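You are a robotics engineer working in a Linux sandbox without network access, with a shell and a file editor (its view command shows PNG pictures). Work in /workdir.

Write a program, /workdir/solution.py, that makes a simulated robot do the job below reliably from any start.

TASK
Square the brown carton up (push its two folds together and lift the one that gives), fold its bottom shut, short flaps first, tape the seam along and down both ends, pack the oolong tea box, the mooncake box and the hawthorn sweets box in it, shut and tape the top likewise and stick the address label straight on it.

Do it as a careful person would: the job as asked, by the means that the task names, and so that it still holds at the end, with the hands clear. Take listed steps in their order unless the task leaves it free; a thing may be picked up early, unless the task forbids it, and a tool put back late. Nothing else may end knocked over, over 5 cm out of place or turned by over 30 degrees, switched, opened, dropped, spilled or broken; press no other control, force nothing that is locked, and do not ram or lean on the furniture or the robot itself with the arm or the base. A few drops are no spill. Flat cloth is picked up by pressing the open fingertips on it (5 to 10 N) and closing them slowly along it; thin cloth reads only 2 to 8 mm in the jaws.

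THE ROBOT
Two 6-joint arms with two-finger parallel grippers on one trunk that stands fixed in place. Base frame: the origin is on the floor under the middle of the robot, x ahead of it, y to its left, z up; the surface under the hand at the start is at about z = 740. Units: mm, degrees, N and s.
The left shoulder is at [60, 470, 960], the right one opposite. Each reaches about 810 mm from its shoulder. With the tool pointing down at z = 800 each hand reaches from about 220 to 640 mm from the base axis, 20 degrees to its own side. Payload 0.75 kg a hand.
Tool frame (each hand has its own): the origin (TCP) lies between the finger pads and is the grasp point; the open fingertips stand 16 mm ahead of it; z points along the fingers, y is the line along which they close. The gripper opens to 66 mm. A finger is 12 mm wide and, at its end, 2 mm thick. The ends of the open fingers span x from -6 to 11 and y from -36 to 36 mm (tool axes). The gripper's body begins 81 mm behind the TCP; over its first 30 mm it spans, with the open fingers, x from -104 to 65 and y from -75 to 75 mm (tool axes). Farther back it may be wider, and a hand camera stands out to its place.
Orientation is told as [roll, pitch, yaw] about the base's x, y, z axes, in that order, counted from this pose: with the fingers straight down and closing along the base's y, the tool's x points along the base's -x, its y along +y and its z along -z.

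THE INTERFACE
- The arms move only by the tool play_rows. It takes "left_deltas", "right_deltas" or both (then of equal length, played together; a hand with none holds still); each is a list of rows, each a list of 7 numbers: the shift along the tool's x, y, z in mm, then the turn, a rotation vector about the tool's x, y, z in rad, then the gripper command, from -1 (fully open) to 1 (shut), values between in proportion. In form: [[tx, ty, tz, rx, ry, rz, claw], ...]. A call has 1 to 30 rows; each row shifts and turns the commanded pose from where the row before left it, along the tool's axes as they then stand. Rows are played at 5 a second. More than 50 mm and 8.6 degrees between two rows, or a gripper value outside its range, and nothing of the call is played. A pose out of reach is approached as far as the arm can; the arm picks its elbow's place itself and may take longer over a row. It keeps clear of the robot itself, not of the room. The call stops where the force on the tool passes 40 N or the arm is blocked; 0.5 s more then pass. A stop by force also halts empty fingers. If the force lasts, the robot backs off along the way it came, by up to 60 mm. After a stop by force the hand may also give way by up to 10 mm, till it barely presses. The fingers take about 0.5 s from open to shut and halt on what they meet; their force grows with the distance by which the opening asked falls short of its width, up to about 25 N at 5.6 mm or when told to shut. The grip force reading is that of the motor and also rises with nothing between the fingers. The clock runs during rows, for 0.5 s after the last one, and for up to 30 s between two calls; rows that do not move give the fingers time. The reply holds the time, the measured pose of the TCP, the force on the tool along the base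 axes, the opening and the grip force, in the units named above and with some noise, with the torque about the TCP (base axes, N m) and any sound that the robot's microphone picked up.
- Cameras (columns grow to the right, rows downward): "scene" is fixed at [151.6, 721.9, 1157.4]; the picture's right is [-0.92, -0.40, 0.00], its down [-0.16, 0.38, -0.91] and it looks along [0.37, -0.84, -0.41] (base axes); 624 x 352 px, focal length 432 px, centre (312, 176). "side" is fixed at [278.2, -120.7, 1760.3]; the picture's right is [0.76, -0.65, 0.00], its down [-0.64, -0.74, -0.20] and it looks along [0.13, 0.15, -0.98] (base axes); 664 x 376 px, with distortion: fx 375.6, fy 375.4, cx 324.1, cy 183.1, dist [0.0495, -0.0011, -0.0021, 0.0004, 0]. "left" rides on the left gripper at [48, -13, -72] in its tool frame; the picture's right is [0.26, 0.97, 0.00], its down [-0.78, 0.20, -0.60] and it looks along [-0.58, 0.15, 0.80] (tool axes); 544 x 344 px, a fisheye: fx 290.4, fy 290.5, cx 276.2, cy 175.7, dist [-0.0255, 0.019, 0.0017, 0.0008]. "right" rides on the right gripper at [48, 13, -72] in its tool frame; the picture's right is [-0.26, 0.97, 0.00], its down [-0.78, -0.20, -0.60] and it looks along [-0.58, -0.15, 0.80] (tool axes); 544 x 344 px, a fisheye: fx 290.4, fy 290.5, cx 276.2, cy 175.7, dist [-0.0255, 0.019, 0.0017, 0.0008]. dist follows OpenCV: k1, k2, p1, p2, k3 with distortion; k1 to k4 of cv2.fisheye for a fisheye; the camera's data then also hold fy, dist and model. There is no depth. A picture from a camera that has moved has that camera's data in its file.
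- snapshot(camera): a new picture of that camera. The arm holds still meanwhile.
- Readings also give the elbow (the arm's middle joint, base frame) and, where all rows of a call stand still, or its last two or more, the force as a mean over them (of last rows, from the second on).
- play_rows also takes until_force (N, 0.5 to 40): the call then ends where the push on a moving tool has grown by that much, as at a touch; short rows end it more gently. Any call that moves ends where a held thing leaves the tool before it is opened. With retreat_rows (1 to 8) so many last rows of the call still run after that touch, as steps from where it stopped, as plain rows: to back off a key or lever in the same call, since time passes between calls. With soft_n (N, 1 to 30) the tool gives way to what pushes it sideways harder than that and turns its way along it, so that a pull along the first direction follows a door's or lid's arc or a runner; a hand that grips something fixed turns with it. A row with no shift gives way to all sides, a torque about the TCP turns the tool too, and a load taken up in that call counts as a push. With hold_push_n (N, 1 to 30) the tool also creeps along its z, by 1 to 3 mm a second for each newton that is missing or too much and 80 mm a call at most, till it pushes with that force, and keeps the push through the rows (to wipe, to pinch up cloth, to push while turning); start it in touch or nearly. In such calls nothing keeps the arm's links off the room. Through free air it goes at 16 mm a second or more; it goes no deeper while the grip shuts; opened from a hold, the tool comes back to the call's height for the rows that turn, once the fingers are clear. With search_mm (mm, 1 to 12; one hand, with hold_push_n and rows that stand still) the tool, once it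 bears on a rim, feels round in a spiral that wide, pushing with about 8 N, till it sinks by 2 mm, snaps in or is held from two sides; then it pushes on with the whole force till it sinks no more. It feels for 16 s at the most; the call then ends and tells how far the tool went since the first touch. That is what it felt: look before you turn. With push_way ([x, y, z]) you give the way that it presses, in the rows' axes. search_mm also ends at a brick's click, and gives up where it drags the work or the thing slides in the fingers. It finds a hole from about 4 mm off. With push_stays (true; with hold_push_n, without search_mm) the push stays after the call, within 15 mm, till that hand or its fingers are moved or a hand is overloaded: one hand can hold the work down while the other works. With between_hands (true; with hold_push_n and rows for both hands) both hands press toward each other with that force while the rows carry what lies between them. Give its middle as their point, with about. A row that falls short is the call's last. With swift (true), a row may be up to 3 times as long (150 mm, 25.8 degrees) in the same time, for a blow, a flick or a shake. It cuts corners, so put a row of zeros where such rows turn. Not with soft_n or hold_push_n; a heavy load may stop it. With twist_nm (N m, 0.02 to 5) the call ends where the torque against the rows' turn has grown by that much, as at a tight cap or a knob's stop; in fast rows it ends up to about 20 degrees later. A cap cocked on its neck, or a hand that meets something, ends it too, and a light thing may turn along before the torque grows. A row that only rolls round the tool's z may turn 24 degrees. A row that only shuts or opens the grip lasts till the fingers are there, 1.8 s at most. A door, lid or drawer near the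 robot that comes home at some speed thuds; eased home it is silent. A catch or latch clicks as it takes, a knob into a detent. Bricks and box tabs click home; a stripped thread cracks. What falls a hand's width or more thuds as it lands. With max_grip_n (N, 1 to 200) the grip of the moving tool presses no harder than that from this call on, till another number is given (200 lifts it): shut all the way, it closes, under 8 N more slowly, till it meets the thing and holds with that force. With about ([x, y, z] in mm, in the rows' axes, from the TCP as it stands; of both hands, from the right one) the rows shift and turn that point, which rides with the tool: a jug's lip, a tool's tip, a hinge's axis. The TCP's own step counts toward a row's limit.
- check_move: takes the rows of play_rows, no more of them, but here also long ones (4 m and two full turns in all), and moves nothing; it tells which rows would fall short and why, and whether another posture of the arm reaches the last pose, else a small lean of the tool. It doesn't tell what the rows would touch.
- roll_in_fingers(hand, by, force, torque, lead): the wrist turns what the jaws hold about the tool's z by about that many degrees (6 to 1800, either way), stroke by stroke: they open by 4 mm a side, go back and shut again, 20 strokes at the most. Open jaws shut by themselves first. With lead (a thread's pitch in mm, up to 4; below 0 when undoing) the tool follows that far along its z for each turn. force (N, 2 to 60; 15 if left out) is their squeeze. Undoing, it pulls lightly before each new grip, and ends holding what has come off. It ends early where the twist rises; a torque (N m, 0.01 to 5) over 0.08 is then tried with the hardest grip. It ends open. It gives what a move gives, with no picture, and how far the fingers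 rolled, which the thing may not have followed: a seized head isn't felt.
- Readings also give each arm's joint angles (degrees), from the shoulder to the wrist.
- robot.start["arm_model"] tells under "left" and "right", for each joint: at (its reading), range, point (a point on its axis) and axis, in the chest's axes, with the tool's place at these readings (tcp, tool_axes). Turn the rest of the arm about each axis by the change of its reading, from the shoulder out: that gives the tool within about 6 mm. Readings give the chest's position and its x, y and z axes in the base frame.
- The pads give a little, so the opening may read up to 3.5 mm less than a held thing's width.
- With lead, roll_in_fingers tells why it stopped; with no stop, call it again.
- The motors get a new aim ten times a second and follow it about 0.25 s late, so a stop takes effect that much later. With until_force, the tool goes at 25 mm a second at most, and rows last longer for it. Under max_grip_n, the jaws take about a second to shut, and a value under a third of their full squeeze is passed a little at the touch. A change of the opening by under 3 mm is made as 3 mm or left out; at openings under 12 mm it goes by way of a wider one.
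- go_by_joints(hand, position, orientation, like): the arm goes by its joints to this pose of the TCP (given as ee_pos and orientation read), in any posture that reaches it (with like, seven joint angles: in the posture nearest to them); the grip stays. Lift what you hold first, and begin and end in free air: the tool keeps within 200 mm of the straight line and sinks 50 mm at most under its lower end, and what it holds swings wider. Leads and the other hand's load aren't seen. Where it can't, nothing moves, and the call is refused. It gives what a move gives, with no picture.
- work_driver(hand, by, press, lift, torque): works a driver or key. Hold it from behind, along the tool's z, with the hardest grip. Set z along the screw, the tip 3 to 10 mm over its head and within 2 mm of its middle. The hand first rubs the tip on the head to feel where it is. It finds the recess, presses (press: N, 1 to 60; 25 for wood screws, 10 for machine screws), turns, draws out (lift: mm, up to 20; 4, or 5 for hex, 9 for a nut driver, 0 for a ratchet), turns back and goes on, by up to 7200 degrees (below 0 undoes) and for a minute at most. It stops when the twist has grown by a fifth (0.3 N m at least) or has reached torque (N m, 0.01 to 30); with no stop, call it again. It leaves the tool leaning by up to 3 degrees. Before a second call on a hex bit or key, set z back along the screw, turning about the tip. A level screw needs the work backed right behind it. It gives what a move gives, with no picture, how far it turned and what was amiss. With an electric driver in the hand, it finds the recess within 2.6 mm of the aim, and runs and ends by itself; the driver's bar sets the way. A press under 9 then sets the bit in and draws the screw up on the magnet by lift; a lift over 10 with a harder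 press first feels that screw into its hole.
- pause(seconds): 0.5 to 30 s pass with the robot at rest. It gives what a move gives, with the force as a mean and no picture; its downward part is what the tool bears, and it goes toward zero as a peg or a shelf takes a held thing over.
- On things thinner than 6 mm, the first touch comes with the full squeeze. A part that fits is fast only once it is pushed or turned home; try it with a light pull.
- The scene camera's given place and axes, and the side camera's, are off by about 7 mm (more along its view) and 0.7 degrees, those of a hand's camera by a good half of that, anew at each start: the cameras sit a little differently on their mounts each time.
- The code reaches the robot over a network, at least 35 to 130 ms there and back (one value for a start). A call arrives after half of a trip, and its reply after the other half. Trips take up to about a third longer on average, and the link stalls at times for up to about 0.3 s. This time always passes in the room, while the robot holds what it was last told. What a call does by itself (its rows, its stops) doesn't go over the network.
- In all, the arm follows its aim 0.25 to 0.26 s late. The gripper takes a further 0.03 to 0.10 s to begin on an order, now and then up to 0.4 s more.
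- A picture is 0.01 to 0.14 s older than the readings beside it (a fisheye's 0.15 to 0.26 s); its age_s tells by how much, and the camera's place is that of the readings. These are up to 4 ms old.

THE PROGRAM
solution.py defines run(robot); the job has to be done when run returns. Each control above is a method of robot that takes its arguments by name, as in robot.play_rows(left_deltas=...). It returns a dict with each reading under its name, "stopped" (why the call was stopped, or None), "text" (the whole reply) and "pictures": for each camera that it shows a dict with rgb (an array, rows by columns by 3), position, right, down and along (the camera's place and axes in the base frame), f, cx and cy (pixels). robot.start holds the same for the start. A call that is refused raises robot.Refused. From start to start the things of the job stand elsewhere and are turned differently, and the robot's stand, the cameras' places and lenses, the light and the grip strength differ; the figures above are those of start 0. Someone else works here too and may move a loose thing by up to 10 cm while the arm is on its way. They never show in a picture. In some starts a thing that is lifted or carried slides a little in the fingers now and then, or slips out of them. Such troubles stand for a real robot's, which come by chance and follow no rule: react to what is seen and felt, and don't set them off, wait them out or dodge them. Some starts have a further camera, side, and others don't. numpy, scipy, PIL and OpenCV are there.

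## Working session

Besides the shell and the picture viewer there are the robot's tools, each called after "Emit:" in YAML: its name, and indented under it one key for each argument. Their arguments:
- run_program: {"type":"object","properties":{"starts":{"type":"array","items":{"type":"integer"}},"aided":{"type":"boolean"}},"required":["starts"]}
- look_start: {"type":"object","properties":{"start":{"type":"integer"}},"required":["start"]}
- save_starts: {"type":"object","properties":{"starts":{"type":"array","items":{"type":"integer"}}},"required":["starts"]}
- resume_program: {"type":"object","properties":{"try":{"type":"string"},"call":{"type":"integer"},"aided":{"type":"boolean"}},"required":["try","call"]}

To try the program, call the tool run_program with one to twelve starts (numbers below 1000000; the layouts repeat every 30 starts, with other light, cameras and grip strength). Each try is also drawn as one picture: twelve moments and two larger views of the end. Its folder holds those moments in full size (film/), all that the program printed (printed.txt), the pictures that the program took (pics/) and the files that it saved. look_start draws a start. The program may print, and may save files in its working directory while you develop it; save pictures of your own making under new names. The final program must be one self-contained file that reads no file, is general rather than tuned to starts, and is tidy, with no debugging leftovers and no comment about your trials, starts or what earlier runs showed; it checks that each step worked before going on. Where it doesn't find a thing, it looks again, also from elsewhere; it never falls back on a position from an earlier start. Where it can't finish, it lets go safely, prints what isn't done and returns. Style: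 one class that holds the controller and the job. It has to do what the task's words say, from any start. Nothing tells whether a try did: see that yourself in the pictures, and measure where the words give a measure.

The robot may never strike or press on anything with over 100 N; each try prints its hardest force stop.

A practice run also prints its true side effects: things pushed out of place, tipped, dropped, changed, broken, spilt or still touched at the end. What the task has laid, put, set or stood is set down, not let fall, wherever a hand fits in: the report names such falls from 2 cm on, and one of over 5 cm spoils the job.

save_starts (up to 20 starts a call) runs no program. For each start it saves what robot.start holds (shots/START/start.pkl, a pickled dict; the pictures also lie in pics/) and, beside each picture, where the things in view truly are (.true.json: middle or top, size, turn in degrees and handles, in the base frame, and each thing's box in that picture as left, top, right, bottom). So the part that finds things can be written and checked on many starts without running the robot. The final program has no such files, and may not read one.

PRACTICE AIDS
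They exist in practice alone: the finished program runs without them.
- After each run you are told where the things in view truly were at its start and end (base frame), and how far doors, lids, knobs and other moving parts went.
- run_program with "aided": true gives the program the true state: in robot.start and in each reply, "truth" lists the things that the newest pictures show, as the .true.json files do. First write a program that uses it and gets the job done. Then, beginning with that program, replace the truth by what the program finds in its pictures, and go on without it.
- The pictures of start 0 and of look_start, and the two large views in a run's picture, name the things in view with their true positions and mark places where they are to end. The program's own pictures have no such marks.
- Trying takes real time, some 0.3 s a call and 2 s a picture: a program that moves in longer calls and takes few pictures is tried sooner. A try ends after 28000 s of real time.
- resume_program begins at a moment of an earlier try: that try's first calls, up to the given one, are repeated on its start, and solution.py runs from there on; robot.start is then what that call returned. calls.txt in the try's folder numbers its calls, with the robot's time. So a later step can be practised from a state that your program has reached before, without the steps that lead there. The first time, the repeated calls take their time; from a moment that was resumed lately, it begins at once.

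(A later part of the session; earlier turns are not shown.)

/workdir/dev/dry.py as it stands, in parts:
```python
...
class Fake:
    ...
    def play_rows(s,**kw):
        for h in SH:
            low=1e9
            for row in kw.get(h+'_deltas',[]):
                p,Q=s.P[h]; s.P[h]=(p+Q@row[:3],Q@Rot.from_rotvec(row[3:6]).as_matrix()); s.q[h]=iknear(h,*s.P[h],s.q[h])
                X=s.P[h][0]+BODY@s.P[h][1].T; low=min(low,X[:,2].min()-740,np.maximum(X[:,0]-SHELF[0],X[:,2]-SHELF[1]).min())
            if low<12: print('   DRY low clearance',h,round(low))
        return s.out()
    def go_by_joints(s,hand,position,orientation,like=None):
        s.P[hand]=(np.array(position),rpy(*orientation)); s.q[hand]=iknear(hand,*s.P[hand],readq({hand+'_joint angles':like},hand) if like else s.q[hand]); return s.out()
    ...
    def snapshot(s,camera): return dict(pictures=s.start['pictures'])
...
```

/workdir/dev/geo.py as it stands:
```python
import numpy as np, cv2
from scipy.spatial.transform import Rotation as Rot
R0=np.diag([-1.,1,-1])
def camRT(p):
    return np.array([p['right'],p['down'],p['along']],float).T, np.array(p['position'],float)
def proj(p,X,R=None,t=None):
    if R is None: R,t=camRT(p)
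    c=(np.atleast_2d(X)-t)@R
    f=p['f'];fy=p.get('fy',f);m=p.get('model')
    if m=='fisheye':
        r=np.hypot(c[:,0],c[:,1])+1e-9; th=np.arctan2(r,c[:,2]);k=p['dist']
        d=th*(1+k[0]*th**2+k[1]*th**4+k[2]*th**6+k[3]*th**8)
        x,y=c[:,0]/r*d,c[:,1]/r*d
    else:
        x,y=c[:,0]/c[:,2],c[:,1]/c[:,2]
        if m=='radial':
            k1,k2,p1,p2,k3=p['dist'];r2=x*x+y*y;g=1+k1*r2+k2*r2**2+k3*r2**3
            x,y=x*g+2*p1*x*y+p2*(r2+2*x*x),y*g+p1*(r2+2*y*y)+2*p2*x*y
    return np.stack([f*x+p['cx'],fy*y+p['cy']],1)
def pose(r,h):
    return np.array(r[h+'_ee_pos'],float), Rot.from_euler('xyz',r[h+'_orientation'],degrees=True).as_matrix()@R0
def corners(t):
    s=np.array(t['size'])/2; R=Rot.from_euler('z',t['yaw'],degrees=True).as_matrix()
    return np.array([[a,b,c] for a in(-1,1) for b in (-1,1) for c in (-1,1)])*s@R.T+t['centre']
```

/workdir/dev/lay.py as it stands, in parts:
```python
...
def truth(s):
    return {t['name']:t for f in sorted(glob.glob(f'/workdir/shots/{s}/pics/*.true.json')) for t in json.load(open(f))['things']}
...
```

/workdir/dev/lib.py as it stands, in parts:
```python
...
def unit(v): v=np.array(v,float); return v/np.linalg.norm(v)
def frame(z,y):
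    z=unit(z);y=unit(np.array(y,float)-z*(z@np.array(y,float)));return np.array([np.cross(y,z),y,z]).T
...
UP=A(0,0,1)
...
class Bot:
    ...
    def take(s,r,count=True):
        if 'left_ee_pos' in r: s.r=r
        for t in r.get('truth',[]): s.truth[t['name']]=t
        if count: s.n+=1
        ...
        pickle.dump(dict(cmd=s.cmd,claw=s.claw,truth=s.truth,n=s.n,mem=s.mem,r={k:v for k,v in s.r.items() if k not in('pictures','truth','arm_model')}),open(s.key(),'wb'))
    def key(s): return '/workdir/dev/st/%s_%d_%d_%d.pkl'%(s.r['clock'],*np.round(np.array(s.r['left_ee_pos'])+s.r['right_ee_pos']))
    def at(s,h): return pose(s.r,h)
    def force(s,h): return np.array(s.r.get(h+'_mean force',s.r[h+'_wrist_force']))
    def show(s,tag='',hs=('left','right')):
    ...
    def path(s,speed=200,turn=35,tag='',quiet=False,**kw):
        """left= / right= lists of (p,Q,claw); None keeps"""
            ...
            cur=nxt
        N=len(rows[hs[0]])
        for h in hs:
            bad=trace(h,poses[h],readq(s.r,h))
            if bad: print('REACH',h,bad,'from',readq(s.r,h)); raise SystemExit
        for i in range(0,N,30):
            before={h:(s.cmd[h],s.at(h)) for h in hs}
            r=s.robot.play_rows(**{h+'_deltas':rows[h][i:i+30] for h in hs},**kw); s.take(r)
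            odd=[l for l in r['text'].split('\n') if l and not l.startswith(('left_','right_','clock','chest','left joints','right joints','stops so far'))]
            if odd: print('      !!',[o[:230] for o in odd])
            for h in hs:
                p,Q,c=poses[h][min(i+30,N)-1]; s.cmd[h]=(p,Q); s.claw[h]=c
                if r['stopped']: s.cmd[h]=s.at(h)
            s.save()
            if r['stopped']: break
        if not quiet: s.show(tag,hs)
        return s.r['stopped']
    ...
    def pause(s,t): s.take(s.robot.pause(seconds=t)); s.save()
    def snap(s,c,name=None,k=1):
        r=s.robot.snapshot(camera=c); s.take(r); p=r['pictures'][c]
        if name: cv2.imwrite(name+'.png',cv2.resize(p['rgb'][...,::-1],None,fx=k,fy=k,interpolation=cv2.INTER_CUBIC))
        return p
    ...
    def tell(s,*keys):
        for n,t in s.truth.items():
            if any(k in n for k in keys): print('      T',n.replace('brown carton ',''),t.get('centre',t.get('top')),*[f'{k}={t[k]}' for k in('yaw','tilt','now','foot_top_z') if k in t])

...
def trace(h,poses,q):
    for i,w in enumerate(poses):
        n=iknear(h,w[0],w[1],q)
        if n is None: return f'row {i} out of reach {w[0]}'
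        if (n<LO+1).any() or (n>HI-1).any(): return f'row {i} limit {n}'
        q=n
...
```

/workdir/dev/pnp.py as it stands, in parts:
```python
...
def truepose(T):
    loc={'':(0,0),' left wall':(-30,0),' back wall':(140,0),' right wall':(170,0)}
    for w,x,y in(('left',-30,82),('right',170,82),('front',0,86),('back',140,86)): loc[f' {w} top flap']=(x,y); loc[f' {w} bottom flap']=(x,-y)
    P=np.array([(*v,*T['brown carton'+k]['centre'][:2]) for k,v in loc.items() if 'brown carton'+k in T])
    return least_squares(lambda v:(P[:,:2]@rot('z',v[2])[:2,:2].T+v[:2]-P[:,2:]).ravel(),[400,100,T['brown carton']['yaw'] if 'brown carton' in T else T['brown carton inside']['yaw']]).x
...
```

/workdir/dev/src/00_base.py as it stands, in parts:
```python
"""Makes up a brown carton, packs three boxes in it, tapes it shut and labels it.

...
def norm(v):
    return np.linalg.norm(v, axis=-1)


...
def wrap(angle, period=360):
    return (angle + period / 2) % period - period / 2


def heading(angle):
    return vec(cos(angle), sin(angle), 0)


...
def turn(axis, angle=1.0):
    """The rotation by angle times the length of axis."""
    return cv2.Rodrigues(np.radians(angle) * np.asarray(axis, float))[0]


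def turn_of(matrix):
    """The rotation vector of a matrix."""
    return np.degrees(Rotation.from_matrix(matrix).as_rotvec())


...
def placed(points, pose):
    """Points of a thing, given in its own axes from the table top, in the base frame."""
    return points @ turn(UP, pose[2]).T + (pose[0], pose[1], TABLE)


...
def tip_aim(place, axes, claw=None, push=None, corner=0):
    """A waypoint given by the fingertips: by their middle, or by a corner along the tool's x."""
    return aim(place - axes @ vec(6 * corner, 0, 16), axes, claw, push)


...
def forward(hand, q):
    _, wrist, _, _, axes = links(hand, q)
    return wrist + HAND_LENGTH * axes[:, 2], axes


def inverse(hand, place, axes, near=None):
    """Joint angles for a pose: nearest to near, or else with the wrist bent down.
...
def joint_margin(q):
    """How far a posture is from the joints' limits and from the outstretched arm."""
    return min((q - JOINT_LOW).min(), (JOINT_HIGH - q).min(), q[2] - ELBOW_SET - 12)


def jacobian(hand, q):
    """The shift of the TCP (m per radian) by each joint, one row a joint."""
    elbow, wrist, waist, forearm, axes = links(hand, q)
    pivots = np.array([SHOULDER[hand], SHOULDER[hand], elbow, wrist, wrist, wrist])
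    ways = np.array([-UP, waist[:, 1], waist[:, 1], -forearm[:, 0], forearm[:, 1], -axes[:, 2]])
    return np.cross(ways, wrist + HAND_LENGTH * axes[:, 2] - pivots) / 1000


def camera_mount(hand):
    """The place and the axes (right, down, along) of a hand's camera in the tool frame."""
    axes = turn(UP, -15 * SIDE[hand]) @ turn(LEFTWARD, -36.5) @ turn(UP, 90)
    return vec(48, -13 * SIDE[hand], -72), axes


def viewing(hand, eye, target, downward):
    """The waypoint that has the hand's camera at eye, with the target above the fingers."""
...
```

```bash
cd /workdir && cat > dev/src/10_vision.py <<'E'
# ------------------------------------------------------------------------------------ vision
# A shape is an array of quadrilaterals, each wound anticlockwise as seen from outside.

TABLE_TOP, CARD, TAPE, YELLOW, RED, GREEN, GREY, DARK, WHITE = range(9)
# Logarithms of red and blue over green, relative to the table top, of the first seven colours.
TINTS = np.array([(0, 0), (.38, -.2), (.57, -.47), (.42, -.8), (1, 0), (-.3, -.15), (.16, .11)])
CARTON_COLOURS = (CARD, TAPE)
CELL = 4.0
PLAN = np.stack(np.meshgrid(np.arange(120, 900, CELL), np.arange(-640, 680, CELL), indexing='ij'), -1)
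BLOCK_FACES = np.array([(0, 1, 3, 2), (4, 6, 7, 5), (0, 4, 5, 1), (2, 3, 7, 6), (0, 2, 6, 4), (1, 5, 7, 3)])


def corners(*spans):
    return np.array(list(itertools.product(*spans)), float)


def block(xs, ys, zs):
    return corners(xs, ys, zs)[BLOCK_FACES]


def disc(centre, radius, side=1):
    """A level disc that faces up (side 1) or down (side -1)."""
    rim = centre + radius * np.array([heading(side * 15 * i) for i in range(25)])
    return np.array([(centre, *rim[i:i + 3]) for i in range(0, 24, 2)])


def project(view, points):
    """The pixels at which a view shows points."""
    local = (points - view['eye']) @ view['axes']
    radius = norm(local[..., :2]) + 1e-9
    k = view.get('dist')
    if view.get('model') == 'fisheye':
        slant = np.minimum(np.arctan2(radius, local[..., 2]), 1.5)
        flat = local[..., :2] * (slant * np.polyval([*k[::-1], 1], slant ** 2) / radius)[..., None]
    else:
        flat = local[..., :2] / np.maximum(local[..., 2], radius / 2)[..., None]
        if k is not None:
            x, y, r2 = flat[..., 0], flat[..., 1], norm(flat) ** 2
            gain = np.polyval([k[4], k[1], k[0], 1], r2)
            flat = np.stack([x * gain + 2 * k[2] * x * y + k[3] * (r2 + 2 * x * x),
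                             y * gain + 2 * k[3] * x * y + k[2] * (r2 + 2 * y * y)], -1)
    return flat * (view['f'], view.get('fy', view['f'])) + (view['cx'], view['cy'])


def lookup(image, pixels, outside, order=0):
    return map_coordinates(image, np.moveaxis(pixels[..., ::-1], -1, 0), order=order, cval=outside)


def plan_at(height):
    return np.dstack([PLAN, np.full(PLAN.shape[:2], TABLE + height)])


def cells(points):
    """The (column, row) places of points on the plan."""
    return ((points[..., :2] - PLAN[0, 0]) / CELL)[..., ::-1]


def sort_colours(view, usual):
    """Names the colour of each pixel, with the table top as the reference.

    usual is the table's tint and brightness in the camera's last picture, or None. Returns
    them for this picture.
    """
    logs = np.log(cv2.GaussianBlur(view['rgb'].astype(np.float32), (0, 0), 1) + 4)
    tones = np.dstack([logs[..., 0] - logs[..., 1], logs[..., 2] - logs[..., 1], logs[..., 1]])
    pixels = project(view, plan_at(0)[42:112, 40:280])
    seen = np.column_stack([lookup(tones[..., i], pixels, np.nan).ravel() for i in range(3)])
    seen = seen[np.isfinite(seen[:, 0])]
    if usual is None:
        seen = seen[seen[:, 2] > np.percentile(seen[:, 2], 80) - .6]
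        usual = np.median(seen[seen[:, 0] < np.percentile(seen[:, 0], 30)], 0)
    for _ in range(5):
        alike = (norm(seen[:, :2] - usual[:2]) < .08) & (np.abs(seen[:, 2] - usual[2]) < .5)
        if alike.sum() > 150:
            usual = np.median(seen[alike], 0)
    tones -= usual
    colour = norm(tones[:, :, None, :2] - TINTS).argmin(2).astype(np.uint8)
    colour[(colour == GREY) & (tones[..., 2] > .1)] = WHITE
    colour[((colour == GREY) & (tones[..., 2] < -.35)) | (logs.max(2) < usual[2] - 1.3)] = DARK
    view['colour'] = colour
    view['light'] = ((view['rgb'] + 4.0) / np.exp(usual[2] + vec(usual[0], 0, usual[1]))).astype(np.float32)
    return usual


def share(views, height, colours):
    """For each cell of the plan at a height, the share of the views that show these colours."""
    plane = plan_at(height)
    seen = np.array([lookup(view['colour'], project(view, plane), DARK) for view in views])
    return (np.isin(seen, colours).sum(0) / ((seen != DARK).sum(0) + .3)).astype(np.float32)


def stencil(shape, angle, radius):
    """The cells that a shape covers when turned by angle, in a square of so many cells a side."""
    mask = np.zeros((2 * radius + 1,) * 2, np.uint8)
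    for quad in shape @ turn(UP, angle).T:
        cv2.fillPoly(mask, [np.int32((quad[:, 1::-1] / CELL + radius) * 16)], 1, shift=4)
    return mask


def search(parts, angles, allowed=True):
    """The pose at which (shape, plan of shares) parts match best, and its score up to 1."""
    radius = int(max(norm(shape[..., :2]).max() for shape, _ in parts) / CELL) + 6
    best = None, -np.inf
    for angle in angles:
        score = 0
        for shape, shares in parts:
            inside = stencil(shape, angle, radius)
            around = cv2.dilate(inside, np.ones((9, 9), np.uint8)) - inside
            kernel = inside / inside.sum() - .5 * around / around.sum()
            score = score + cv2.filter2D(shares, -1, kernel, borderType=cv2.BORDER_CONSTANT) / len(parts)
        score = np.where(allowed, score, -1)
        cell = np.unravel_index(score.argmax(), score.shape)
        if score[cell] > best[1]:
            best = vec(*PLAN[cell], angle), score[cell]
    return best


def outline(view, shape):
    """Points on the outline of a shape in a view: (first corner, second corner, part of the way
    between them), their pixels, and the outward normals there."""
    normals = np.cross(shape[:, 2] - shape[:, 0], shape[:, 3] - shape[:, 1])
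    faces = np.flatnonzero((normals * (view['eye'] - shape[:, 0])).sum(1) > 0)
    first = 4 * faces[:, None] + (0, 1, 2, 3)
    second = np.roll(first, -1, 1)
    points = shape.reshape(-1, 3)
    steps = np.linspace(0, 1, 6, endpoint=False)[:, None]
    rims = project(view, points[first][:, :, None] * (1 - steps) + points[second][:, :, None] * steps)
    covered = np.zeros([2 * size for size in view['colour'].shape], np.uint8)
    for rim in rims:
        cv2.fillPoly(covered, [np.int32(rim.reshape(-1, 2) * 32)], 1, shift=4)
    first, second = first.ravel(), second.ravel()
    counts = np.round(norm(project(view, points[first]) - project(view, points[second])) / 6).astype(int)
    part = np.concatenate([(np.arange(count) + .5) / max(count, 1) for count in (0, *counts)])[:, None]
    first, second = np.repeat(first, counts), np.repeat(second, counts)
    pixels, further = (project(view, points[first] * (1 - t) + points[second] * t) for t in (part, part + 1e-3))
    normals = (further - pixels)[:, ::-1] * (-1, 1) / (norm(further - pixels)[:, None] + 1e-12)
    free = np.all([lookup(covered, 2 * (pixels + normals * out), 1) == 0 for out in (1, 4)], 0)
    return (first[free], second[free], part[free]), pixels[free], normals[free]


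def match_outline(view, shape, colours, reach):
    """Looks up to reach pixels across the outline of a shape for the edge of these colours.

    Returns the outline points that found one, the edge's pixels, the normals, and the number
    of outline points that nothing hides.
    """
    points, pixels, normals = outline(view, shape)
    steps = np.arange(-reach - 5, reach + 5.1, .5)
    across = pixels[:, None] + normals[:, None] * steps[:, None]
    seen = lookup(view['colour'], across, DARK)
    inside = np.isin(seen, colours)
    if WHITE in colours:
        weights, beyond = np.full(3, .1), ~inside
    else:
        weights = np.exp(np.insert(TINTS[colours[0]], 1, 0))
        weights, beyond = unit(weights - weights.mean()), ~inside & (seen != DARK)
    contrast = lookup(view['light'] @ np.float32(weights), across, 0, order=1)
    fall = -gaussian_filter1d(contrast, 2, axis=1, order=1)
    fall *= np.roll(inside, 5, 1) & np.roll(beyond, -5, 1) & np.roll(beyond, -8, 1) & (np.abs(steps) <= reach)
    best = (fall * np.exp(-(steps / reach) ** 2)).argmax(1)
    rows = np.arange(len(best))
    found = fall[rows, best] > .006
    middle = len(steps) // 2
    shown = found | (seen[:, [middle - 6, middle + 6]] != DARK).all(1)
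    return [part[found] for part in points], across[rows, best][found], normals[found], shown.sum()


def fit(shape_of, guess, spread, views, colours, reaches=(20, 10, 5, 3)):
    """Fits the values of a shape so that its outline follows the edges of its colours.

    Returns the values and the share of the visible outline that agrees with them.
    """
    guess = np.asarray(guess, float)

    def misses(values):
        points = shape_of(values).reshape(-1, 3)
        return np.concatenate([
            ((project(view, points[first] * (1 - part) + points[second] * part) - pixels) * normals).sum(1)
            for view, ((first, second, part), pixels, normals, _) in zip(views, matches)])

    scaled = np.zeros(len(guess))
    for reach in reaches:
        shape = shape_of(guess + scaled * spread)
        matches = [match_outline(view, shape, colours, reach) for view in views]
        scaled = least_squares(lambda s: np.r_[misses(guess + s * spread), s], scaled, loss='cauchy',
                               f_scale=max(1, reach / 4), max_nfev=8, xtol=1e-4, ftol=1e-4).x
    values = guess + scaled * spread
    return values, (np.abs(misses(values)) < 1.5).sum() / (sum(match[3] for match in matches) + 5)


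E
cat > dev/src/20_things.py <<'E'
# ------------------------------------------------------------------------------------ things

# The flat carton, about its middle. The fold that gives is at +x, the bottom flaps are at -y.
FLAT = np.concatenate([block((-170, -30), (-47, 47), (0, 8)), block((-166.5, -33.5), (-117, 117), (4, 8)),
                       block((-30, 170), (-51, 51), (0, 12)), block((-26.5, 166.5), (-121, 121), (9, 12)),
                       block((-166.5, 26.5), (-121, 121), (0, 3))])
BOXES = {'mooncake box': (RED, (110, 56, 36)), 'hawthorn sweets box': (YELLOW, (85, 45, 32)),
         'oolong tea box': (GREEN, (105, 54, 40))}
# The tape gun's x runs from the handle toward the roller; lying, its z is up.
GUN_MIDDLE = vec(0, 0, 29)
GUN_HANDLE = block((-153, -27), (-29, -9), (-17, 17))
GUN_HUB = np.concatenate([disc(vec(35.5, 8, 25 * side), 37, side) for side in (1, -1)])
GUN_ROLL = disc(vec(35.5, 8, 24), 55)
GUN_RED = np.concatenate([GUN_HANDLE, GUN_HUB])
GUN_BULK = np.concatenate([GUN_HANDLE, GUN_ROLL, block((80, 154), (-63, -5), (-29, 29))]) + GUN_MIDDLE
GUN_ROLLER = vec(141.5, -50.5, 0)
# The label's x runs from its free end into the feeder.
LABEL = block((-57, 57), (-38, 38), (74.5, 75))
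FEEDER = block((-34, 84), (-60, 60), (0, 75))


def box_shape(size):
    return block((-size[0] / 2, size[0] / 2), (-size[1] / 2, size[1] / 2), (0, size[2]))


E
cat > dev/t.py <<'E'
import sys; sys.path.insert(0,'/workdir/dev')
import lib,numpy as np,time,pickle
from pnp import truepose
from lay import truth
for f in ('00_base','10_vision','20_things'): exec(open(f'dev/src/{f}.py').read())
np.set_printoptions(precision=2,suppress=True)
def mk(p,usual=None):
    v=dict(p); v['eye']=np.array(p['position']); v['axes']=np.array([p['right'],p['down'],p['along']]).T; v['u']=sort_colours(v,usual); return v
for s in (7,13,22):
    d=pickle.load(open(f'runs/032_start{s}/data.pkl','rb'))
    for h in HANDS:
        u=None;U=[]
        for x in d['D']: u=mk(x['pics'][h],u)['u']; U.append(u)
        print(s,h,np.min(U,0),np.max(U,0))
print(d['start']['pictures']['side'].keys(),[ (k,v) for k,v in d['start']['pictures']['scene'].items() if k!='rgb'])
for s in range(0,30,3):
    st=pickle.load(open(f'shots/{s}/start.pkl','rb')); t=time.time(); V=[mk(p) for p in st['pictures'].values()]; T=truth(s); t1=time.time()
    p,sc=search([(FLAT,share(V,8,CARTON_COLOURS))],range(0,180,4)); v=truepose(T); c=v[:2]+70*heading(v[2])[:2]
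    t2=time.time(); q,sup=fit(lambda v:placed(FLAT,v),p,(20,20,8),V[:1],CARTON_COLOURS)
    print(s,p[:2]-c,'%.0f'%wrap(p[2]-v[2],180),'%.2f'%sc,q[:2]-c,'%.2f'%sup,'t %.1f %.1f %.1f'%(t1-t,t2-t1,time.time()-t2))
E
python3 dev/t.py
```

```text
7 left [-0.16 -0.17  4.63] [-0.14 -0.15  4.82]
7 right [-0.21 -0.13  4.59] [-0.18 -0.11  4.85]
13 left [-0.17 -0.21  4.49] [-0.15 -0.2   4.74]
13 right [-0.18 -0.17  4.55] [-0.17 -0.16  4.79]
22 left [-0.13 -0.18  4.5 ] [-0.11 -0.17  4.85]
22 right [-0.14 -0.17  4.57] [-0.12 -0.15  4.78]
dict_keys(['position', 'right', 'down', 'along', 'f', 'cx', 'cy', 'fy', 'dist', 'model', 'age_s', 'rgb']) [('position', array([ 234.6,  744.2, 1246.1])), ('right', array([-0.95, -0.32,  0.  ])), ('down', array([-0.15,  0.44, -0.88])), ('along', array([ 0.29, -0.84, -0.47])), ('f', 483.6), ('cx', 312.0), ('cy', 176.0), ('age_s', 0.08)]
0 [-1.96 -0.72] -2 0.79 [-0.7  -3.08] 0.84 t 0.3 0.2 0.0
3 [-0.51  1.89] 1 0.76 [-7.88  1.7 ] 0.72 t 0.3 0.2 0.0
6 [-6.82 -0.51] -2 0.78 [-1.66 12.46] 0.89 t 0.3 0.2 0.0
9 [ 5.97 -1.5 ] -1 0.77 [ 7.01 -7.17] 0.64 t 0.3 0.2 0.0
12 [-6.26 -2.61] -0 0.77 [ -8.25 -14.82] 0.67 t 0.3 0.2 0.0
15 [-3.86  5.13] -2 0.78 [ 3.17 10.21] 0.79 t 0.3 0.2 0.0
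18 [-3.14 -5.25] 1 0.76 [ -6.59 -12.02] 0.64 t 0.3 0.2 0.0
21 [0.02 9.04] 1 0.79 [-13.84   0.92] 0.95 t 0.2 0.2 0.0
24 [ 0.91 -0.65] -0 0.74 [3.27 1.93] 0.79 t 0.3 0.2 0.0
27 [11. -8.] 2 0.72 [ 13.86 -11.61] 0.68 t 0.3 0.2 0.0
```

```bash
cd /workdir && cat > dev/design.py <<'E'
import sys; sys.path.insert(0,'/workdir/dev')
import lib,numpy as np,pickle
for f in ('00_base','10_vision','20_things'): exec(open(f'/workdir/dev/src/{f}.py').read())
np.set_printoptions(precision=1,suppress=True,linewidth=150)
rng=np.random.default_rng(1); P=pickle.load(open('/workdir/shots/7/start.pkl','rb'))['pictures']
BODY=np.concatenate([corners((-22,22),(-75,75),(-81,-112)),corners((45,65),(-30,30),(-82,-103)),corners((-65,-120),(-30,30),(-110,-150)),corners((-35,35),(-35,35),(-150,-235)),corners((-6,6),(-36,36),(16,))])
SD=np.r_[1.2,.5,.5,3,.8,2, .5,.5,.5,4,4,4]
def cam(h,q,v):
    p,Q=forward(h,q+v[:6]); t,C=camera_mount(h); return dict(P[h],eye=p+Q@(t+v[9:12]),axes=Q@turn(v[6:9])@C)
def info(h,q,pose):
    v=cam(h,q,np.zeros(12)); v['colour']=np.zeros((344,544),np.uint8)
    (a,b,t),u,n=outline(v,placed(FLAT,pose)); ok=~((u[:,1]>160)&(np.abs(u[:,0]-272)>60)&(np.abs(u[:,0]-272)<60+(u[:,1]-130)*2)); a,b,t,n=a[ok],b[ok],t[ok],n[ok]
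    def f(x):
        X=placed(FLAT,pose+x[24:27]).reshape(-1,3); return (project(cam(h,q,x[:12] if h==LEFT else x[12:24]),X[a]*(1-t)+X[b]*t)*n).sum(1)
    J=np.array([(f(e*1e-3)-f(e*0))/1e-3 for e in np.eye(27)]).T
    return J.T@J*.25
def pose(h,c,target):
    eye=vec(c[0],c[1]*SIDE[h],c[2]); along=unit(target-eye); w=viewing(h,eye,target,turn(along,c[3]*SIDE[h])@AHEAD); return w['place'],w['axes']
CP=[vec(420,80,-90),vec(490,140,-100),vec(420,190,0),vec(370,40,-120)]
def ok(h,c):
    for cp in CP:
        p,Q=pose(h,c,vec(*cp[:2],TABLE)); q=inverse(h,p,Q); X=p+BODY@Q.T
        if joint_margin(q)<10 or q[4]<18 or X[:,2].min()<900 or (X[:,2]-740-1.4*(X[:,0]-560)).min()<90 or (X[:,1]*SIDE[h]).min()<(70 if h==LEFT else -30) or X[:,0].min()<200: return False
    return True
tasks=[]
for h in HANDS:
    for p,z,y in [((375,15,900),(0,0,-1),(1,1,0)),((400,SIDE[h]*200,760),(0,-SIDE[h]*.5,-1),(1,0,0)),((400,SIDE[h]*350,770),(0,0,-1),(0,1,0)),((340,100*SIDE[h],888),(1,-.4*SIDE[h],-.3),(0,0,1)),((400,60*SIDE[h],915),(.3,-.7*SIDE[h],-.8),(1,0,0))]:
        q=inverse(h,vec(*p),frame(vec(*z),vec(*y))); J=np.zeros((6,27)); k=0 if h==LEFT else 12; p0,Q0=forward(h,q)
        for j in range(6):
            p1,Q1=forward(h,q+np.eye(6)[j]*.01); J[:,k+j]=np.r_[p1-p0,turn_of(Q1@Q0.T)*2]/.01
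        tasks.append(J)
C={h:[] for h in HANDS}
for h in HANDS:
    while len(C[h])<150:
        c=np.round(vec(rng.uniform(240,560),rng.uniform(0,480),rng.uniform(940,1200),rng.uniform(-150,150))/10)*10
        if ok(h,c): C[h].append((c,[info(h,inverse(h,*pose(h,c,vec(*cp[:2],TABLE))),cp) for cp in CP[:3]]))
prior=np.diag(1/np.r_[SD,SD,50,50,20]**2)
def cost(sel):
    out=[]
    for k in range(3):
        S=np.linalg.inv(prior+sum(C[h][i][1][k] for h in HANDS for i in sel[h])); out.append([np.trace(J@S@J.T) for J in tasks])
    return np.sqrt(np.mean(out))
for N in (4,6,8):
    sel={h:list(range(N)) for h in HANDS}
    for it in range(3):
        for h in HANDS:
            for k in range(N):
                sel[h][k]=min((i for i in range(150) if i==sel[h][k] or i not in sel[h]),key=lambda i:cost({**sel,h:sel[h][:k]+[i]+sel[h][k+1:]}))
    print(N,cost(sel))
    if N==6:
      for h in HANDS:
        for i in sel[h]: print(h,C[h][i][0],inverse(h,*pose(h,C[h][i][0],vec(420,100,740))))
E
time python3 dev/design.py
```

```text
4 1.7674908393614157
6 1.4765249263782623
left [ 260.  290. 1060.  -50.] [ 14.6 -17.9 136.8  59.   54.8  14.2]
left [ 350.  420. 1050. -130.] [-16.6  -9.7 144.4  80.3  68.6  58. ]
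left [ 470.  480. 1000.   30.] [ -6.   34.6  71.6  35.1 108.1 -64.9]
left [ 540.  240. 1060.  -80.] [11.5 40.9 58.3 50.6 96.6 74.4]
left [ 300.  230. 1040.   30.] [ 39.6   4.8 101.7  10.5  67.6  -7. ]
left [ 350.  450. 1090.  120.] [   4.5  -24.1  122.9   22.6   60.7 -128.7]
right [530. 320. 970.  60.] [-12.4  45.4  53.1 -40.4  99.6  78. ]
right [ 320.  440. 1100. -110.] [ 24.3 -10.7 140.8 -77.8  89.9 -46.3]
right [ 270.  220. 1110.   70.] [-49.8  -5.3  98.5  -5.8  68.4  30.3]
right [ 510.   90. 1080.  -90.] [-27.8  39.1  58.8 -55.9  74.6 -89.9]
right [ 300.  130. 1050.  -90.] [ -44.3    1.2  129.  -111.4   26.8  -22.3]
right [ 300.  470. 1090.   80.] [  7.7 -21.8 118.9 -34.8  83.3 102.1]
8 1.3554411600437581
real	0m12.268s
user	0m12.383s
sys	0m0.067s
```

```bash
cd /workdir && cat > dev/src/30_core.py <<'E'
# ----------------------------------------------------------------------------------- the job

FAST, BRISK, SLOW, CREEP = 200, 120, 70, 40  # mm/s
REST = {hand: viewing(hand, vec(300, 320 * SIDE[hand], 1110), vec(390, 20, 820), UP) for hand in HANDS}
# Where the hand cameras look at the flat carton from (y to the hand's own side), and their roll.
SURVEY = {LEFT: [(350, 450, 1090, 120), (470, 480, 1000, 30), (300, 230, 1040, 30),
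                 (260, 290, 1060, -50), (540, 240, 1060, -80), (350, 420, 1050, -130)],
          RIGHT: [(300, 470, 1090, 80), (530, 320, 970, 60), (270, 220, 1110, 70),
                  (300, 130, 1050, -90), (510, 90, 1080, -90), (320, 440, 1100, -110)]}


class Packer:
    """The controller of both arms, and the job."""

    def __init__(self, robot):
        self.robot = robot
        self.reading = robot.start
        self.fixed_cameras = [name for name in robot.start['pictures'] if name not in HANDS]
        self.table_tone = {}
        self.mount_error = {name: np.zeros(6) for name in robot.start['pictures']}
        self.joint_error = {hand: np.zeros(6) for hand in HANDS}
        self.friction = {hand: vec(.1, .7, .3, .05, .1, .1) for hand in HANDS}
        self.goal = {hand: aim(claw=OPEN) for hand in HANDS}
        self.command, self.slack, self.trim = {}, {}, {}
        self.adrift = set()
        for hand in HANDS:
            self.stay(hand)

    # ------------------------------------------------------------------------------- moving

    def read_joints(self, hand):
        axes = Rotation.from_euler('xyz', self.reading[hand + '_orientation'], degrees=True).as_matrix()
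        near = np.delete(self.reading[hand + '_joint angles'], 2) * JOINT_SENSE[hand]
        return inverse(hand, vec(*self.reading[hand + '_ee_pos']), axes @ TOOL_DOWN, near)

    def joints(self, hand):
        return self.read_joints(hand) + self.joint_error[hand]

    def pose(self, hand):
        return forward(hand, self.joints(hand))

    def lag(self, hand):
        """How far the hand is from where it was sent."""
        return self.pose(hand)[0] - self.goal[hand]['place']

    def width(self, hand):
        return self.reading[hand + '_width']

    def stay(self, hand):
        """Takes the place where the hand has come to rest as its goal."""
        self.goal[hand] = {**self.goal[hand], **aim(*self.pose(hand), push=NO_PUSH), 'q': self.joints(hand)}
        self.command[hand] = forward(hand, self.read_joints(hand))
        self.slack[hand], self.trim[hand] = np.zeros(6), np.zeros(6)
        self.adrift.add(hand)

    def row_to(self, hand, goal):
        """The row that leads to a goal, allowing for the joints' errors, friction and softness."""
        q, friction = goal['q'], self.friction[hand]
        self.slack[hand] = np.clip(self.slack[hand] + 3 * (q - self.goal[hand]['q']), -friction, friction)
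        load = jacobian(hand, q) @ goal['push'] / JOINT_STIFFNESS
        place, axes = forward(hand, q - self.joint_error[hand] + self.slack[hand] + self.trim[hand] + load)
        old_place, old_axes = self.command[hand]
        self.goal[hand], self.command[hand] = goal, (place, axes)
        row = [*(place - old_place) @ old_axes, *np.radians(turn_of(old_axes.T @ axes)), goal['claw']]
        return [float(value) for value in row]

    def move(self, paths, speed=BRISK, rest=0, **options):
        """Plays {hand: waypoints} in straight lines, then rest still rows. False if it was stopped."""
        goals = {hand: [self.goal[hand]] for hand in paths}
        for waypoints in zip(*paths.values()):
            legs = {hand: (goals[hand][-1], {**goals[hand][-1], **point}) for hand, point in zip(paths, waypoints)}
            count = int(np.ceil(max(max(norm(b['place'] - a['place']) * 5 / min(speed, 170),
                                        norm(turn_of(b['axes'] @ a['axes'].T)) / min(7, speed / 16),
                                        norm(b['push'] - a['push']) / 3, 1) for a, b in legs.values())))
            for hand, (a, b) in legs.items():
                swing = turn_of(b['axes'] @ a['axes'].T)
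                for part in np.arange(1, count + 1) / count:
                    place, push = (a[key] + part * (b[key] - a[key]) for key in ('place', 'push'))
                    axes = turn(swing, part) @ a['axes']
                    q = inverse(hand, place, axes, goals[hand][-1]['q'])
                    if joint_margin(q) < 0:
                        raise RuntimeError(f'the {hand} hand does not reach {place.round()}')
                    goals[hand].append({**aim(place, axes, b['claw'], push), 'q': q})
        goals = {hand: path[1:] + path[-1:] * rest for hand, path in goals.items()}
        for first in range(0, len(next(iter(goals.values()))), 30):
            rows = {hand + '_deltas': [self.row_to(hand, goal) for goal in path[first:first + 30]]
                    for hand, path in goals.items()}
            self.reading = self.robot.play_rows(**rows, **options)
            if self.reading['stopped']:
                for hand in paths:
                    self.stay(hand)
                return False
        return True

    def go(self, paths, speed=BRISK, rest=0, **options):
        """As move, on a way where nothing ought to stop the hands."""
        if not self.move(paths, speed, rest, **options):
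            raise RuntimeError(f"the arm was stopped ({self.reading['stopped']})")

    def shifted(self, hand, shift, **changes):
        return aim(self.goal[hand]['place'] + shift, **changes)

    def settle(self, *hands, within=1.2):
        """Trims the commands till hands in free air are at their goals."""
        for _ in range(3):
            off = [hand for hand in hands if norm(self.lag(hand)) > within]
            if not off:
                return
            for hand in off:
                error = np.clip(self.goal[hand]['q'] - self.joints(hand), -1.5, 1.5)
                self.trim[hand] = self.trim[hand] + error
                self.slack[hand] = np.where(np.abs(error) > .07, np.sign(error) * self.friction[hand],
                                            self.slack[hand])
            self.go({hand: [aim()] for hand in off}, rest=1)

    def by_joints(self, hand, q):
        """Lets the robot take a hand to a posture, which also makes its command known exactly."""
        read = q - self.joint_error[hand]
        place, axes = forward(hand, read)
        angles = Rotation.from_matrix(axes @ TOOL_DOWN).as_euler('xyz', degrees=True)
        self.reading = self.robot.go_by_joints(hand=hand, position=place.tolist(), orientation=angles.tolist(),
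                                               like=np.insert(read * JOINT_SENSE[hand], 2, 0).tolist())
        self.stay(hand)
        if self.reading['stopped']:
            raise RuntimeError(f"the arm was stopped ({self.reading['stopped']})")
        self.goal[hand].update(aim(*forward(hand, q)), q=q)
        self.command[hand] = place, axes
        self.adrift.discard(hand)

    def travel(self, targets, rest=0):
        """Swings hands by their joints from one pose in free air to another: {hand: waypoint}."""
        ends = {}
        for hand, target in targets.items():
            ends[hand] = inverse(hand, target['place'], target['axes'])
            if self.goal[hand]['q'][4] < 0:
                self.by_joints(hand, ends[hand])
            elif hand in self.adrift:
                self.by_joints(hand, self.goal[hand]['q'])
            self.trim[hand] = np.zeros(6)
        for count in itertools.count(1):
            paths = {hand: [forward(hand, q) for q in np.linspace(self.goal[hand]['q'], end, count + 1)]
                     for hand, end in ends.items()}
            if all(norm(b[0] - a[0]) < 34 and np.trace(a[1].T @ b[1]) > 1 + 2 * cos(7)
                   for path in paths.values() for a, b in zip(path, path[1:])):
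                break
        self.go({hand: [{**targets[hand], **aim(*pose)} for pose in path[1:]] for hand, path in paths.items()},
                FAST, rest)

    def retire(self, *hands):
        """Takes hands from free air to their resting places, where they look at the carton."""
        self.travel({hand: {**REST[hand], 'claw': OPEN, 'push': NO_PUSH} for hand in hands}, rest=2)

    def wait(self, seconds):
        self.reading = self.robot.pause(seconds=seconds)

    # ------------------------------------------------------------------------------- seeing

    def look(self, *cameras):
        """New views from these cameras, or from all."""
        views = []
        for name in cameras or (*HANDS, *self.fixed_cameras):
            view = dict(self.robot.snapshot(camera=name)['pictures'][name], camera=name)
            view['told'] = vec(*view['position']), np.column_stack([view['right'], view['down'], view['along']])
            if name in HANDS:
                view['q'] = self.read_joints(name)
                place, axes = forward(name, view['q'])
                view['told'] = (view['told'][0] - place) @ axes, axes.T @ view['told'][1]
            self.place_camera(view)
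            self.table_tone[name] = sort_colours(view, self.table_tone.get(name))
            views.append(view)
        return views

    def place_camera(self, view):
        """Puts a view's camera where the calibration says that it truly is."""
        name = view['camera']
        error = self.mount_error[name]
        view['eye'], view['axes'] = view['told'][0] + error[3:], turn(error[:3]) @ view['told'][1]
        if name in HANDS:
            place, axes = forward(name, view['q'] + self.joint_error[name])
            view['eye'], view['axes'] = place + axes @ view['eye'], axes @ view['axes']

    def find_flat(self, views):
        """The pose of the flat carton, or None. The slots in its upper flaps tell its ends apart."""
        pose, score = search([(FLAT, share(views, 8, CARTON_COLOURS))], range(0, 180, 4))
        if score < .5:
            return None
        pose, _ = fit(lambda v: placed(FLAT, v), pose, (20, 20, 8), views, CARTON_COLOURS)
        darkness = []
        for end in (-1, 1):
            strip = placed(corners(np.arange(10, 51, 2) * end, np.r_[-110:-60:5, 65:115:5], (9,)), pose)
            dips = []
            for view in views:
                pixels = project(view, strip)
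                light = lookup(view['light'][..., 0], pixels, np.nan, order=1).reshape(21, 2, -1).mean(2)
                card = np.isin(lookup(view['colour'], pixels, DARK), CARTON_COLOURS).reshape(21, 2, -1).mean((0, 2))
                dips += list((1 - light.min(0) / np.median(light, 0))[card > .75])
            darkness.append(np.nanmean([0, *dips]))
        if darkness[1] > darkness[0]:
            pose[2] += 180
        pose, support = fit(lambda v: placed(FLAT, v), pose, (20, 20, 8), views, CARTON_COLOURS, (5, 3))
        return vec(*pose[:2], wrap(pose[2] + 90) - 90) if support > .2 else None

    def insist(self, finder, name):
        """What a finder makes of new views. If it finds nothing, the hands look from elsewhere."""
        for x, y in (None, None), (460, 240), (260, 150), (420, 460):
            if x is not None:
                self.travel({hand: viewing(hand, vec(x, y * SIDE[hand], 1150), vec(420, 100 * SIDE[hand], 780), UP)
                             for hand in HANDS}, rest=2)
            found = finder(self.look())
            if found is not None:
                return found
        raise RuntimeError(f'the {name} is not to be seen')

    def calibrate(self):
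        """Finds the errors of the joints and the cameras from views of the flat carton.

        Returns the views.
        """
        self.retire(*HANDS)
        for _ in range(3):
            rough = self.insist(self.find_flat, 'flat carton')
            target = vec(np.clip(rough[0], 370, 480), np.clip(rough[1], 30, 170), TABLE)
            views, lags = [], {hand: [] for hand in HANDS}
            for stations in zip(*SURVEY.values()):
                targets, before = {}, {hand: self.goal[hand]['q'] for hand in HANDS}
                for hand, (x, y, z, roll) in zip(SURVEY, stations):
                    eye = vec(x, y * SIDE[hand], z)
                    targets[hand] = viewing(hand, eye, target, turn(unit(target - eye), roll * SIDE[hand]) @ AHEAD)
                self.travel(targets, rest=2)
                views += self.look(*HANDS)
                for hand in HANDS:
                    q = self.goal[hand]['q']
                    lags[hand].append((q + self.slack[hand] - self.joints(hand)) * np.sign(q - before[hand]))
            self.retire(*HANDS)
            views += self.look()
            if self.adjust(views, rough):
                for hand in HANDS:
                    self.friction[hand] = np.clip(.9 * np.median(lags[hand], 0), 0, 1.2)
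                return views
        raise RuntimeError('the cameras do not agree with one another')

    def adjust(self, views, rough):
        """Fits the errors to views of the flat carton. True if they explain them."""
        names = list(self.mount_error)
        before = dict(self.joint_error)
        spreads = [vec(20, 20, 5), vec(1.2, .5, .5, 3, .8, 2), vec(1.2, .5, .5, 3, .8, 2)]
        spreads += [vec(.5, .5, .5, 3, 3, 3) * (1 if name in HANDS else 2) for name in names]

        def shape_of(values):
            errors = values[3:].reshape(-1, 6)
            self.joint_error, self.mount_error = dict(zip(HANDS, errors)), dict(zip(names, errors[2:]))
            for view in views:
                self.place_camera(view)
            return placed(FLAT, values[:3])

        spread = np.concatenate(spreads)
        _, support = fit(shape_of, np.r_[rough, 0 * spread[3:]], spread, views, CARTON_COLOURS, (40, 24, 12, 6, 3, 3))
        for hand in HANDS:
            q = self.goal[hand]['q'] + self.joint_error[hand] - before[hand]
            self.goal[hand] = {**self.goal[hand], **aim(*forward(hand, q)), 'q': q}
        return support > .7

E
cat > dev/build.py <<'E'
import glob
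open('/workdir/dev/job.py','w').write(''.join(open(f).read() for f in sorted(glob.glob('/workdir/dev/src/*.py'))))
E
cat > dev/wrap.py <<'E'
"""dev wrapper: state saving for resume, truth, pictures"""
import sys,os,pickle,glob,time,traceback; sys.path.insert(0,'/workdir/dev')
import job; from job import *
np.set_printoptions(precision=1,suppress=True,linewidth=170)
class Spy:
    def __init__(s,robot): s.r=robot; s.start=robot.start; s.Refused=robot.Refused; s.n=0; s.truth={}; s.last=robot.start; s.note(robot.start)
    def note(s,r):
        for t in r.get('truth',[]): s.truth[t['name']]=t
        if 'left_ee_pos' in r: s.last=r
    def __getattr__(s,k):
        def call(**kw):
            r=getattr(s.r,k)(**kw); s.n+=1; s.note(r)
            if k!='snapshot':
                odd=[l[:200] for l in r['text'].split('\n') if l and not l.startswith(('left_','right_','clock','chest','left joints','right joints','stops so far'))]
                if odd: print('   !!#%d'%s.n,odd)
            return r
        return call
def key(r): return np.r_[r['clock']*8,np.array(r['left_ee_pos'])+r['right_ee_pos'],r['left_joint angles']]
def begin(robot,cls=Packer):
    spy=Spy(robot); P=cls(spy); P.done=0
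    if robot.start['clock']>0:
        fs=sorted(glob.glob('/workdir/dev/st2/*.key'),key=os.path.getmtime,reverse=True)
        f=min(fs,key=lambda f:np.abs(np.loadtxt(f)-key(robot.start)).sum().round()); st=pickle.load(open(f[:-4]+'.pkl','rb'))
        spy.n,spy.truth=st.pop('_n'),st.pop('_truth'); P.__dict__.update(st); P.reading=robot.start
    return P
def mark(P,tag=''):
    if getattr(P,'dry',False): return
    P.wait(.5); os.makedirs('/workdir/dev/st2',exist_ok=True); f='/workdir/dev/st2/%d_%d'%(time.time()*100,P.robot.n)
    st={k:v for k,v in P.__dict__.items() if k not in('robot',) and not callable(v)}; st['reading']={k:v for k,v in P.reading.items() if k not in('pictures',)}
    pickle.dump(dict(st,_n=P.robot.n,_truth=P.robot.truth),open(f+'.pkl','wb')); np.savetxt(f+'.key',key(P.reading))
    print('== call %d t=%.0f %s'%(P.robot.n,P.reading['clock'],tag))
def show(P,tag='',hs=HANDS):
    f=lambda v:' '.join('%.0f'%x for x in v)
    print('  #%d'%P.robot.n,tag,' || '.join('%s %s lag %s F %s w %.1f'%(h[0],f(P.pose(h)[0]),f(P.lag(h)),f(P.reading.get(h+'_mean force',P.reading[h+'_wrist_force'])),P.width(h)) for h in hs))
def ang(P):
    T=P.robot.truth; c=T.get('brown carton',{})
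    print('      T',c.get('centre'),c.get('yaw'),c.get('tilt'),' '.join(''.join(w[0] if w!='back' else 'k' for w in n.split()[2:] if w!='flap')+'=%d'%t['now'] for n,t in sorted(T.items()) if 'now' in t))
def tell(P,*keys):
    for n,t in P.robot.truth.items():
        if any(k in n for k in keys) and 'goal' not in n: print('      T',n.replace('brown carton ',''),t.get('centre',t.get('top')),*[f'{k}={t[k]}' for k in('yaw','tilt','now','foot_top_z') if k in t])
def trueflat(P):
    from pnp import truepose
    v=truepose(P.robot.truth); return vec(*(v[:2]+70*heading(v[2])[:2]),v[2])
def draw(views,shape,colours=None,name=None,cols=4,w=460):
    ims=[]
    for v in views:
        im=cv2.resize(v['rgb'][...,::-1],None,fx=2,fy=2)
        for s in (shape if isinstance(shape,list) else [shape]):
            for u in outline(v,s)[1]: cv2.circle(im,tuple(np.int32((u+.25)*2*16)),24,(255,0,255),-1,cv2.LINE_AA,4)
        ims.append(cv2.resize(im,(w,w*344//544),interpolation=cv2.INTER_AREA))
    ims+=[ims[0]*0]*(-len(ims)%cols); cv2.imwrite(name,np.vstack([np.hstack(ims[i:i+cols]) for i in range(0,len(ims),cols)]))
E
cat > solution.py <<'E'
import sys; sys.path.insert(0,'/workdir/dev')
from wrap import *
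def run(robot):
    P=begin(robot); log=[]; mv=P.move
    def move(*a,**k):
        r=mv(*a,**k)
        for h in HANDS:
            q=P.read_joints(h); log.append((h,q,inverse(h,*P.command[h],q),P.reading.get(h+'_mean force',P.reading[h+'_wrist_force']),P.reading[h+'_wrist_torque']))
        return r
    P.move=move
    t=time.time(); V=P.calibrate(); print('t',time.time()-t)
    print(P.joint_error,P.mount_error,[ (10*f) for f in P.friction.values()])
    f=P.find_flat(V); print(f,trueflat(P)); mark(P,'calibrated')
    pickle.dump(dict(V=V,truth=P.robot.truth),open('views.pkl','wb'))
    # press on the flat carton
    for h in HANDS:
        c=vec(f[0]-20,f[1]+SIDE[h]*80-30,752); Q=frame(unit(vec(*(c-SHOULDER[h])[:2],0))*.6-UP,AHEAD)
        if joint_margin(inverse(h,c,Q))<10: Q=Q@turn(UP,180)
        P.travel({h:tip_aim(c+UP*150,Q,SHUT)}); show(P,'hi',[h]); P.go({h:[tip_aim(c+UP*8,Q)]},SLOW); show(P,'dn',[h]); P.settle(h); show(P,'set',[h])
        for F in (0,6,12,18):
            P.go({h:[tip_aim(c,Q,push=-UP*F)]},CREEP,rest=2); show(P,F,[h])
        P.go({h:[tip_aim(c+UP*150,Q,push=NO_PUSH)]}); show(P,'up',[h]); P.retire(h)
    pickle.dump(log,open('log.pkl','wb'))
E
python3 dev/build.py && python3 -c "
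import sys; sys.path.insert(0,'dev')
from wrap import *
for h in HANDS: print(REST[h]['place'],inverse(h,REST[h]['place'],REST[h]['axes']))"
```

```text
[ 321.3  249.5 1062.8] [ 31.5 -14.9 108.3  15.9  70.  -60.1]
[ 319.6 -246.3 1067.1] [-30.4 -15.9 109.4 -19.4  68.6  64.1]
```

Emit:
run_program:
  starts: [7]
  aided: true

```text
start 7: the program crashed; ended at 55 s after 41 calls; force stops 1, the hardest at 43 N; side effects: none; picture: runs/044_start7/film.png
truly, at the start (base frame, mm): brown carton middle [420.0, 109.0, 742.0], turned -88.0 degrees; oolong tea box middle [336.0, -268.0, 760.0], turned 60.0 degrees; brown carton inside top [375.0, 107.0, 813.0], turned -88.0 degrees; mooncake box middle [459.0, -354.0, 758.0], turned 76.0 degrees; hawthorn sweets box middle [320.0, -436.0, 756.0], turned -87.0 degrees; address label middle [651.0, -282.0, 815.0], turned -79.0 degrees; brown carton left bottom flap middle [336.0, 135.0, 748.0], turned to 0.0 degrees (shut 90.0, open 0.0); brown carton front bottom flap middle [334.0, 105.0, 742.0], turned to 0.0 degrees (shut 90.0, open 0.0); brown carton left wall middle [419.0, 139.0, 748.0], turned to 2.0 degrees (shut 90.0, open 0.0); brown carton back bottom flap middle [339.0, -35.0, 751.0], turned to 0.0 degrees (shut 90.0, open 0.0); brown carton back wall middle [426.0, -31.0, 751.0], turned to 178.0 degrees (shut 90.0, open 0.0); brown carton right bottom flap middle [345.0, -65.0, 744.0], turned to -0.0 degrees (shut 90.0, open 0.0); brown carton left top flap middle [501.0, 142.0, 748.0], turned to 0.0 degrees (shut 90.0, open 0.0); brown carton front top flap middle [506.0, 112.0, 742.0], turned to 0.0 degrees (shut 90.0, open 0.0); brown carton right wall middle [427.0, -62.0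, 744.0], turned to 2.0 degrees (shut 90.0, open 0.0); brown carton back top flap middle [512.0, -28.0, 751.0], turned to 0.0 degrees (shut 90.0, open 0.0)
truly, at the end (base frame, mm): brown carton middle [420.0, 109.0, 742.0], turned -88.0 degrees; oolong tea box middle [336.0, -268.0, 760.0], turned 60.0 degrees; brown carton inside top [375.0, 107.0, 813.0], turned -88.0 degrees; mooncake box middle [459.0, -354.0, 758.0], turned 76.0 degrees; hawthorn sweets box middle [320.0, -436.0, 756.0], turned -87.0 degrees; address label middle [651.0, -282.0, 815.0], turned -79.0 degrees; brown carton left wall middle [419.0, 139.0, 748.0], turned to 2.0 degrees (shut 90.0, open 0.0); brown carton front bottom flap middle [334.0, 105.0, 742.0], turned to 0.0 degrees (shut 90.0, open 0.0); brown carton left bottom flap middle [337.0, 136.0, 748.0], turned to 0.0 degrees (shut 90.0, open 0.0); brown carton front top flap middle [506.0, 112.0, 742.0], turned to 0.0 degrees (shut 90.0, open 0.0); brown carton left top flap middle [501.0, 142.0, 748.0], turned to 0.0 degrees (shut 90.0, open 0.0); brown carton back wall middle [425.0, -31.0, 751.0], turned to 178.0 degrees (shut 90.0, open 0.0); brown carton back bottom flap middle [339.0, -34.0, 751.0], turned to 0.0 degrees (shut 90.0, open 0.0); brown carton right wall middle [426.0, -62.0, 744.0], turned to 2.0 degrees (shut 90.0, open 0.0); brown carton back top flap middle [511.0, -28.0, 751.0], turned to 0.0 degrees (shut 90.0, open 0.0); brown carton right bottom flap middle [344.0, -64.0, 744.0], turned to -0.0 degrees (shut 90.0, open 0.0)
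truly, parts that move: brown carton left bottom flap turns from 90 (shut) to 0 (open) degrees: 0 at the start, 0 to 0 on the way, 0 at the end; brown carton front bottom flap turns from 90 (shut) to 0 (open) degrees: 0 at the start, 0 to 0 on the way, 0 at the end; brown carton left wall turns from 90 (shut) to 0 (open) degrees: 2 at the start, 2 to 2 on the way, 2 at the end; brown carton back bottom flap turns from 90 (shut) to 0 (open) degrees: 0 at the start, 0 to 0 on the way, 0 at the end; brown carton back wall turns from 90 (shut) to 0 (open) degrees: 178 at the start, 178 to 178 on the way, 178 at the end; brown carton right bottom flap turns from 90 (shut) to 0 (open) degrees: -0 at the start, -0 to -0 on the way, -0 at the end; brown carton left top flap turns from 90 (shut) to 0 (open) degrees: 0 at the start, 0 to 0 on the way, 0 at the end; brown carton front top flap turns from 90 (shut) to 0 (open) degrees: 0 at the start, 0 to 0 on the way, 0 at the end
t 31.72344183921814
{'left': array([-0.1,  0.7, -0.7,  1.2,  0.3, -0.4]), 'right': array([-0.2,  0.4, -0.4,  0.9,  0.8, -0.5])} {'scene': array([-0.7, -0.8, -0. ,  3.6, -0.7, -8.4]), 'right': array([-0. , -0.2,  0. ,  2.4,  0.5,  2.8]), 'left': array([ 0.1,  0.4,  0.1,  2.1, -3.9, -2.2]), 'side': array([-0.4,  0.1, -0.6, -1.6, -1.2,  2.9])} [array([ 1.2, 10. ,  3.6,  2.4,  2.5,  0.9]), array([2. , 4.6, 1.1, 2.8, 3.7, 2.5])]
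[421.3  36.9 -87.7] [422.8  38.6 -87.6]
== call 32 t=42 calibrated
  #33 hi l 393 97 905 lag -3 4 -11 F -3 4 -0 w 0.0
  #34 dn l 391 98 766 lag -5 5 -8 F -2 4 6 w 0.0
  #37 set l 397 93 774 lag 1 -0 0 F 3 -2 -3 w 0.0
  #38 0 l 396 92 768 lag 0 -1 2 F -1 1 2 w 0.0
  #39 6 l 396 92 766 lag -0 -1 -0 F 3 -3 12 w 0.0
  #40 12 l 395 93 765 lag -0 -0 -0 F 7 -9 23 w 0.0
   !!#41 ['stopped in row 4 (left hand): the force on the tool passed its limit at 43 N (the readings are from after the stop); the commanded pose is now the measured one']
Traceback (most recent call last):
  File "solution.py", line 21, in run
    P.go({h:[tip_aim(c,Q,push=-UP*F)]},CREEP,rest=2); show(P,F,[h])
    ~~~~^^^^^^^^^^^^^^^^^^^^^^^^^^^^^^^^^^^^^^^^^^^^
  File "/workdir/dev/job.py", line 481, in go
    raise RuntimeError(f"the arm was stopped ({self.reading['stopped']})")
RuntimeError: the arm was stopped (stopped in row 4 (left hand): the force on the tool passed its limit at 43 N (the readings are from after the stop); the commanded pose is now the measured one)
```

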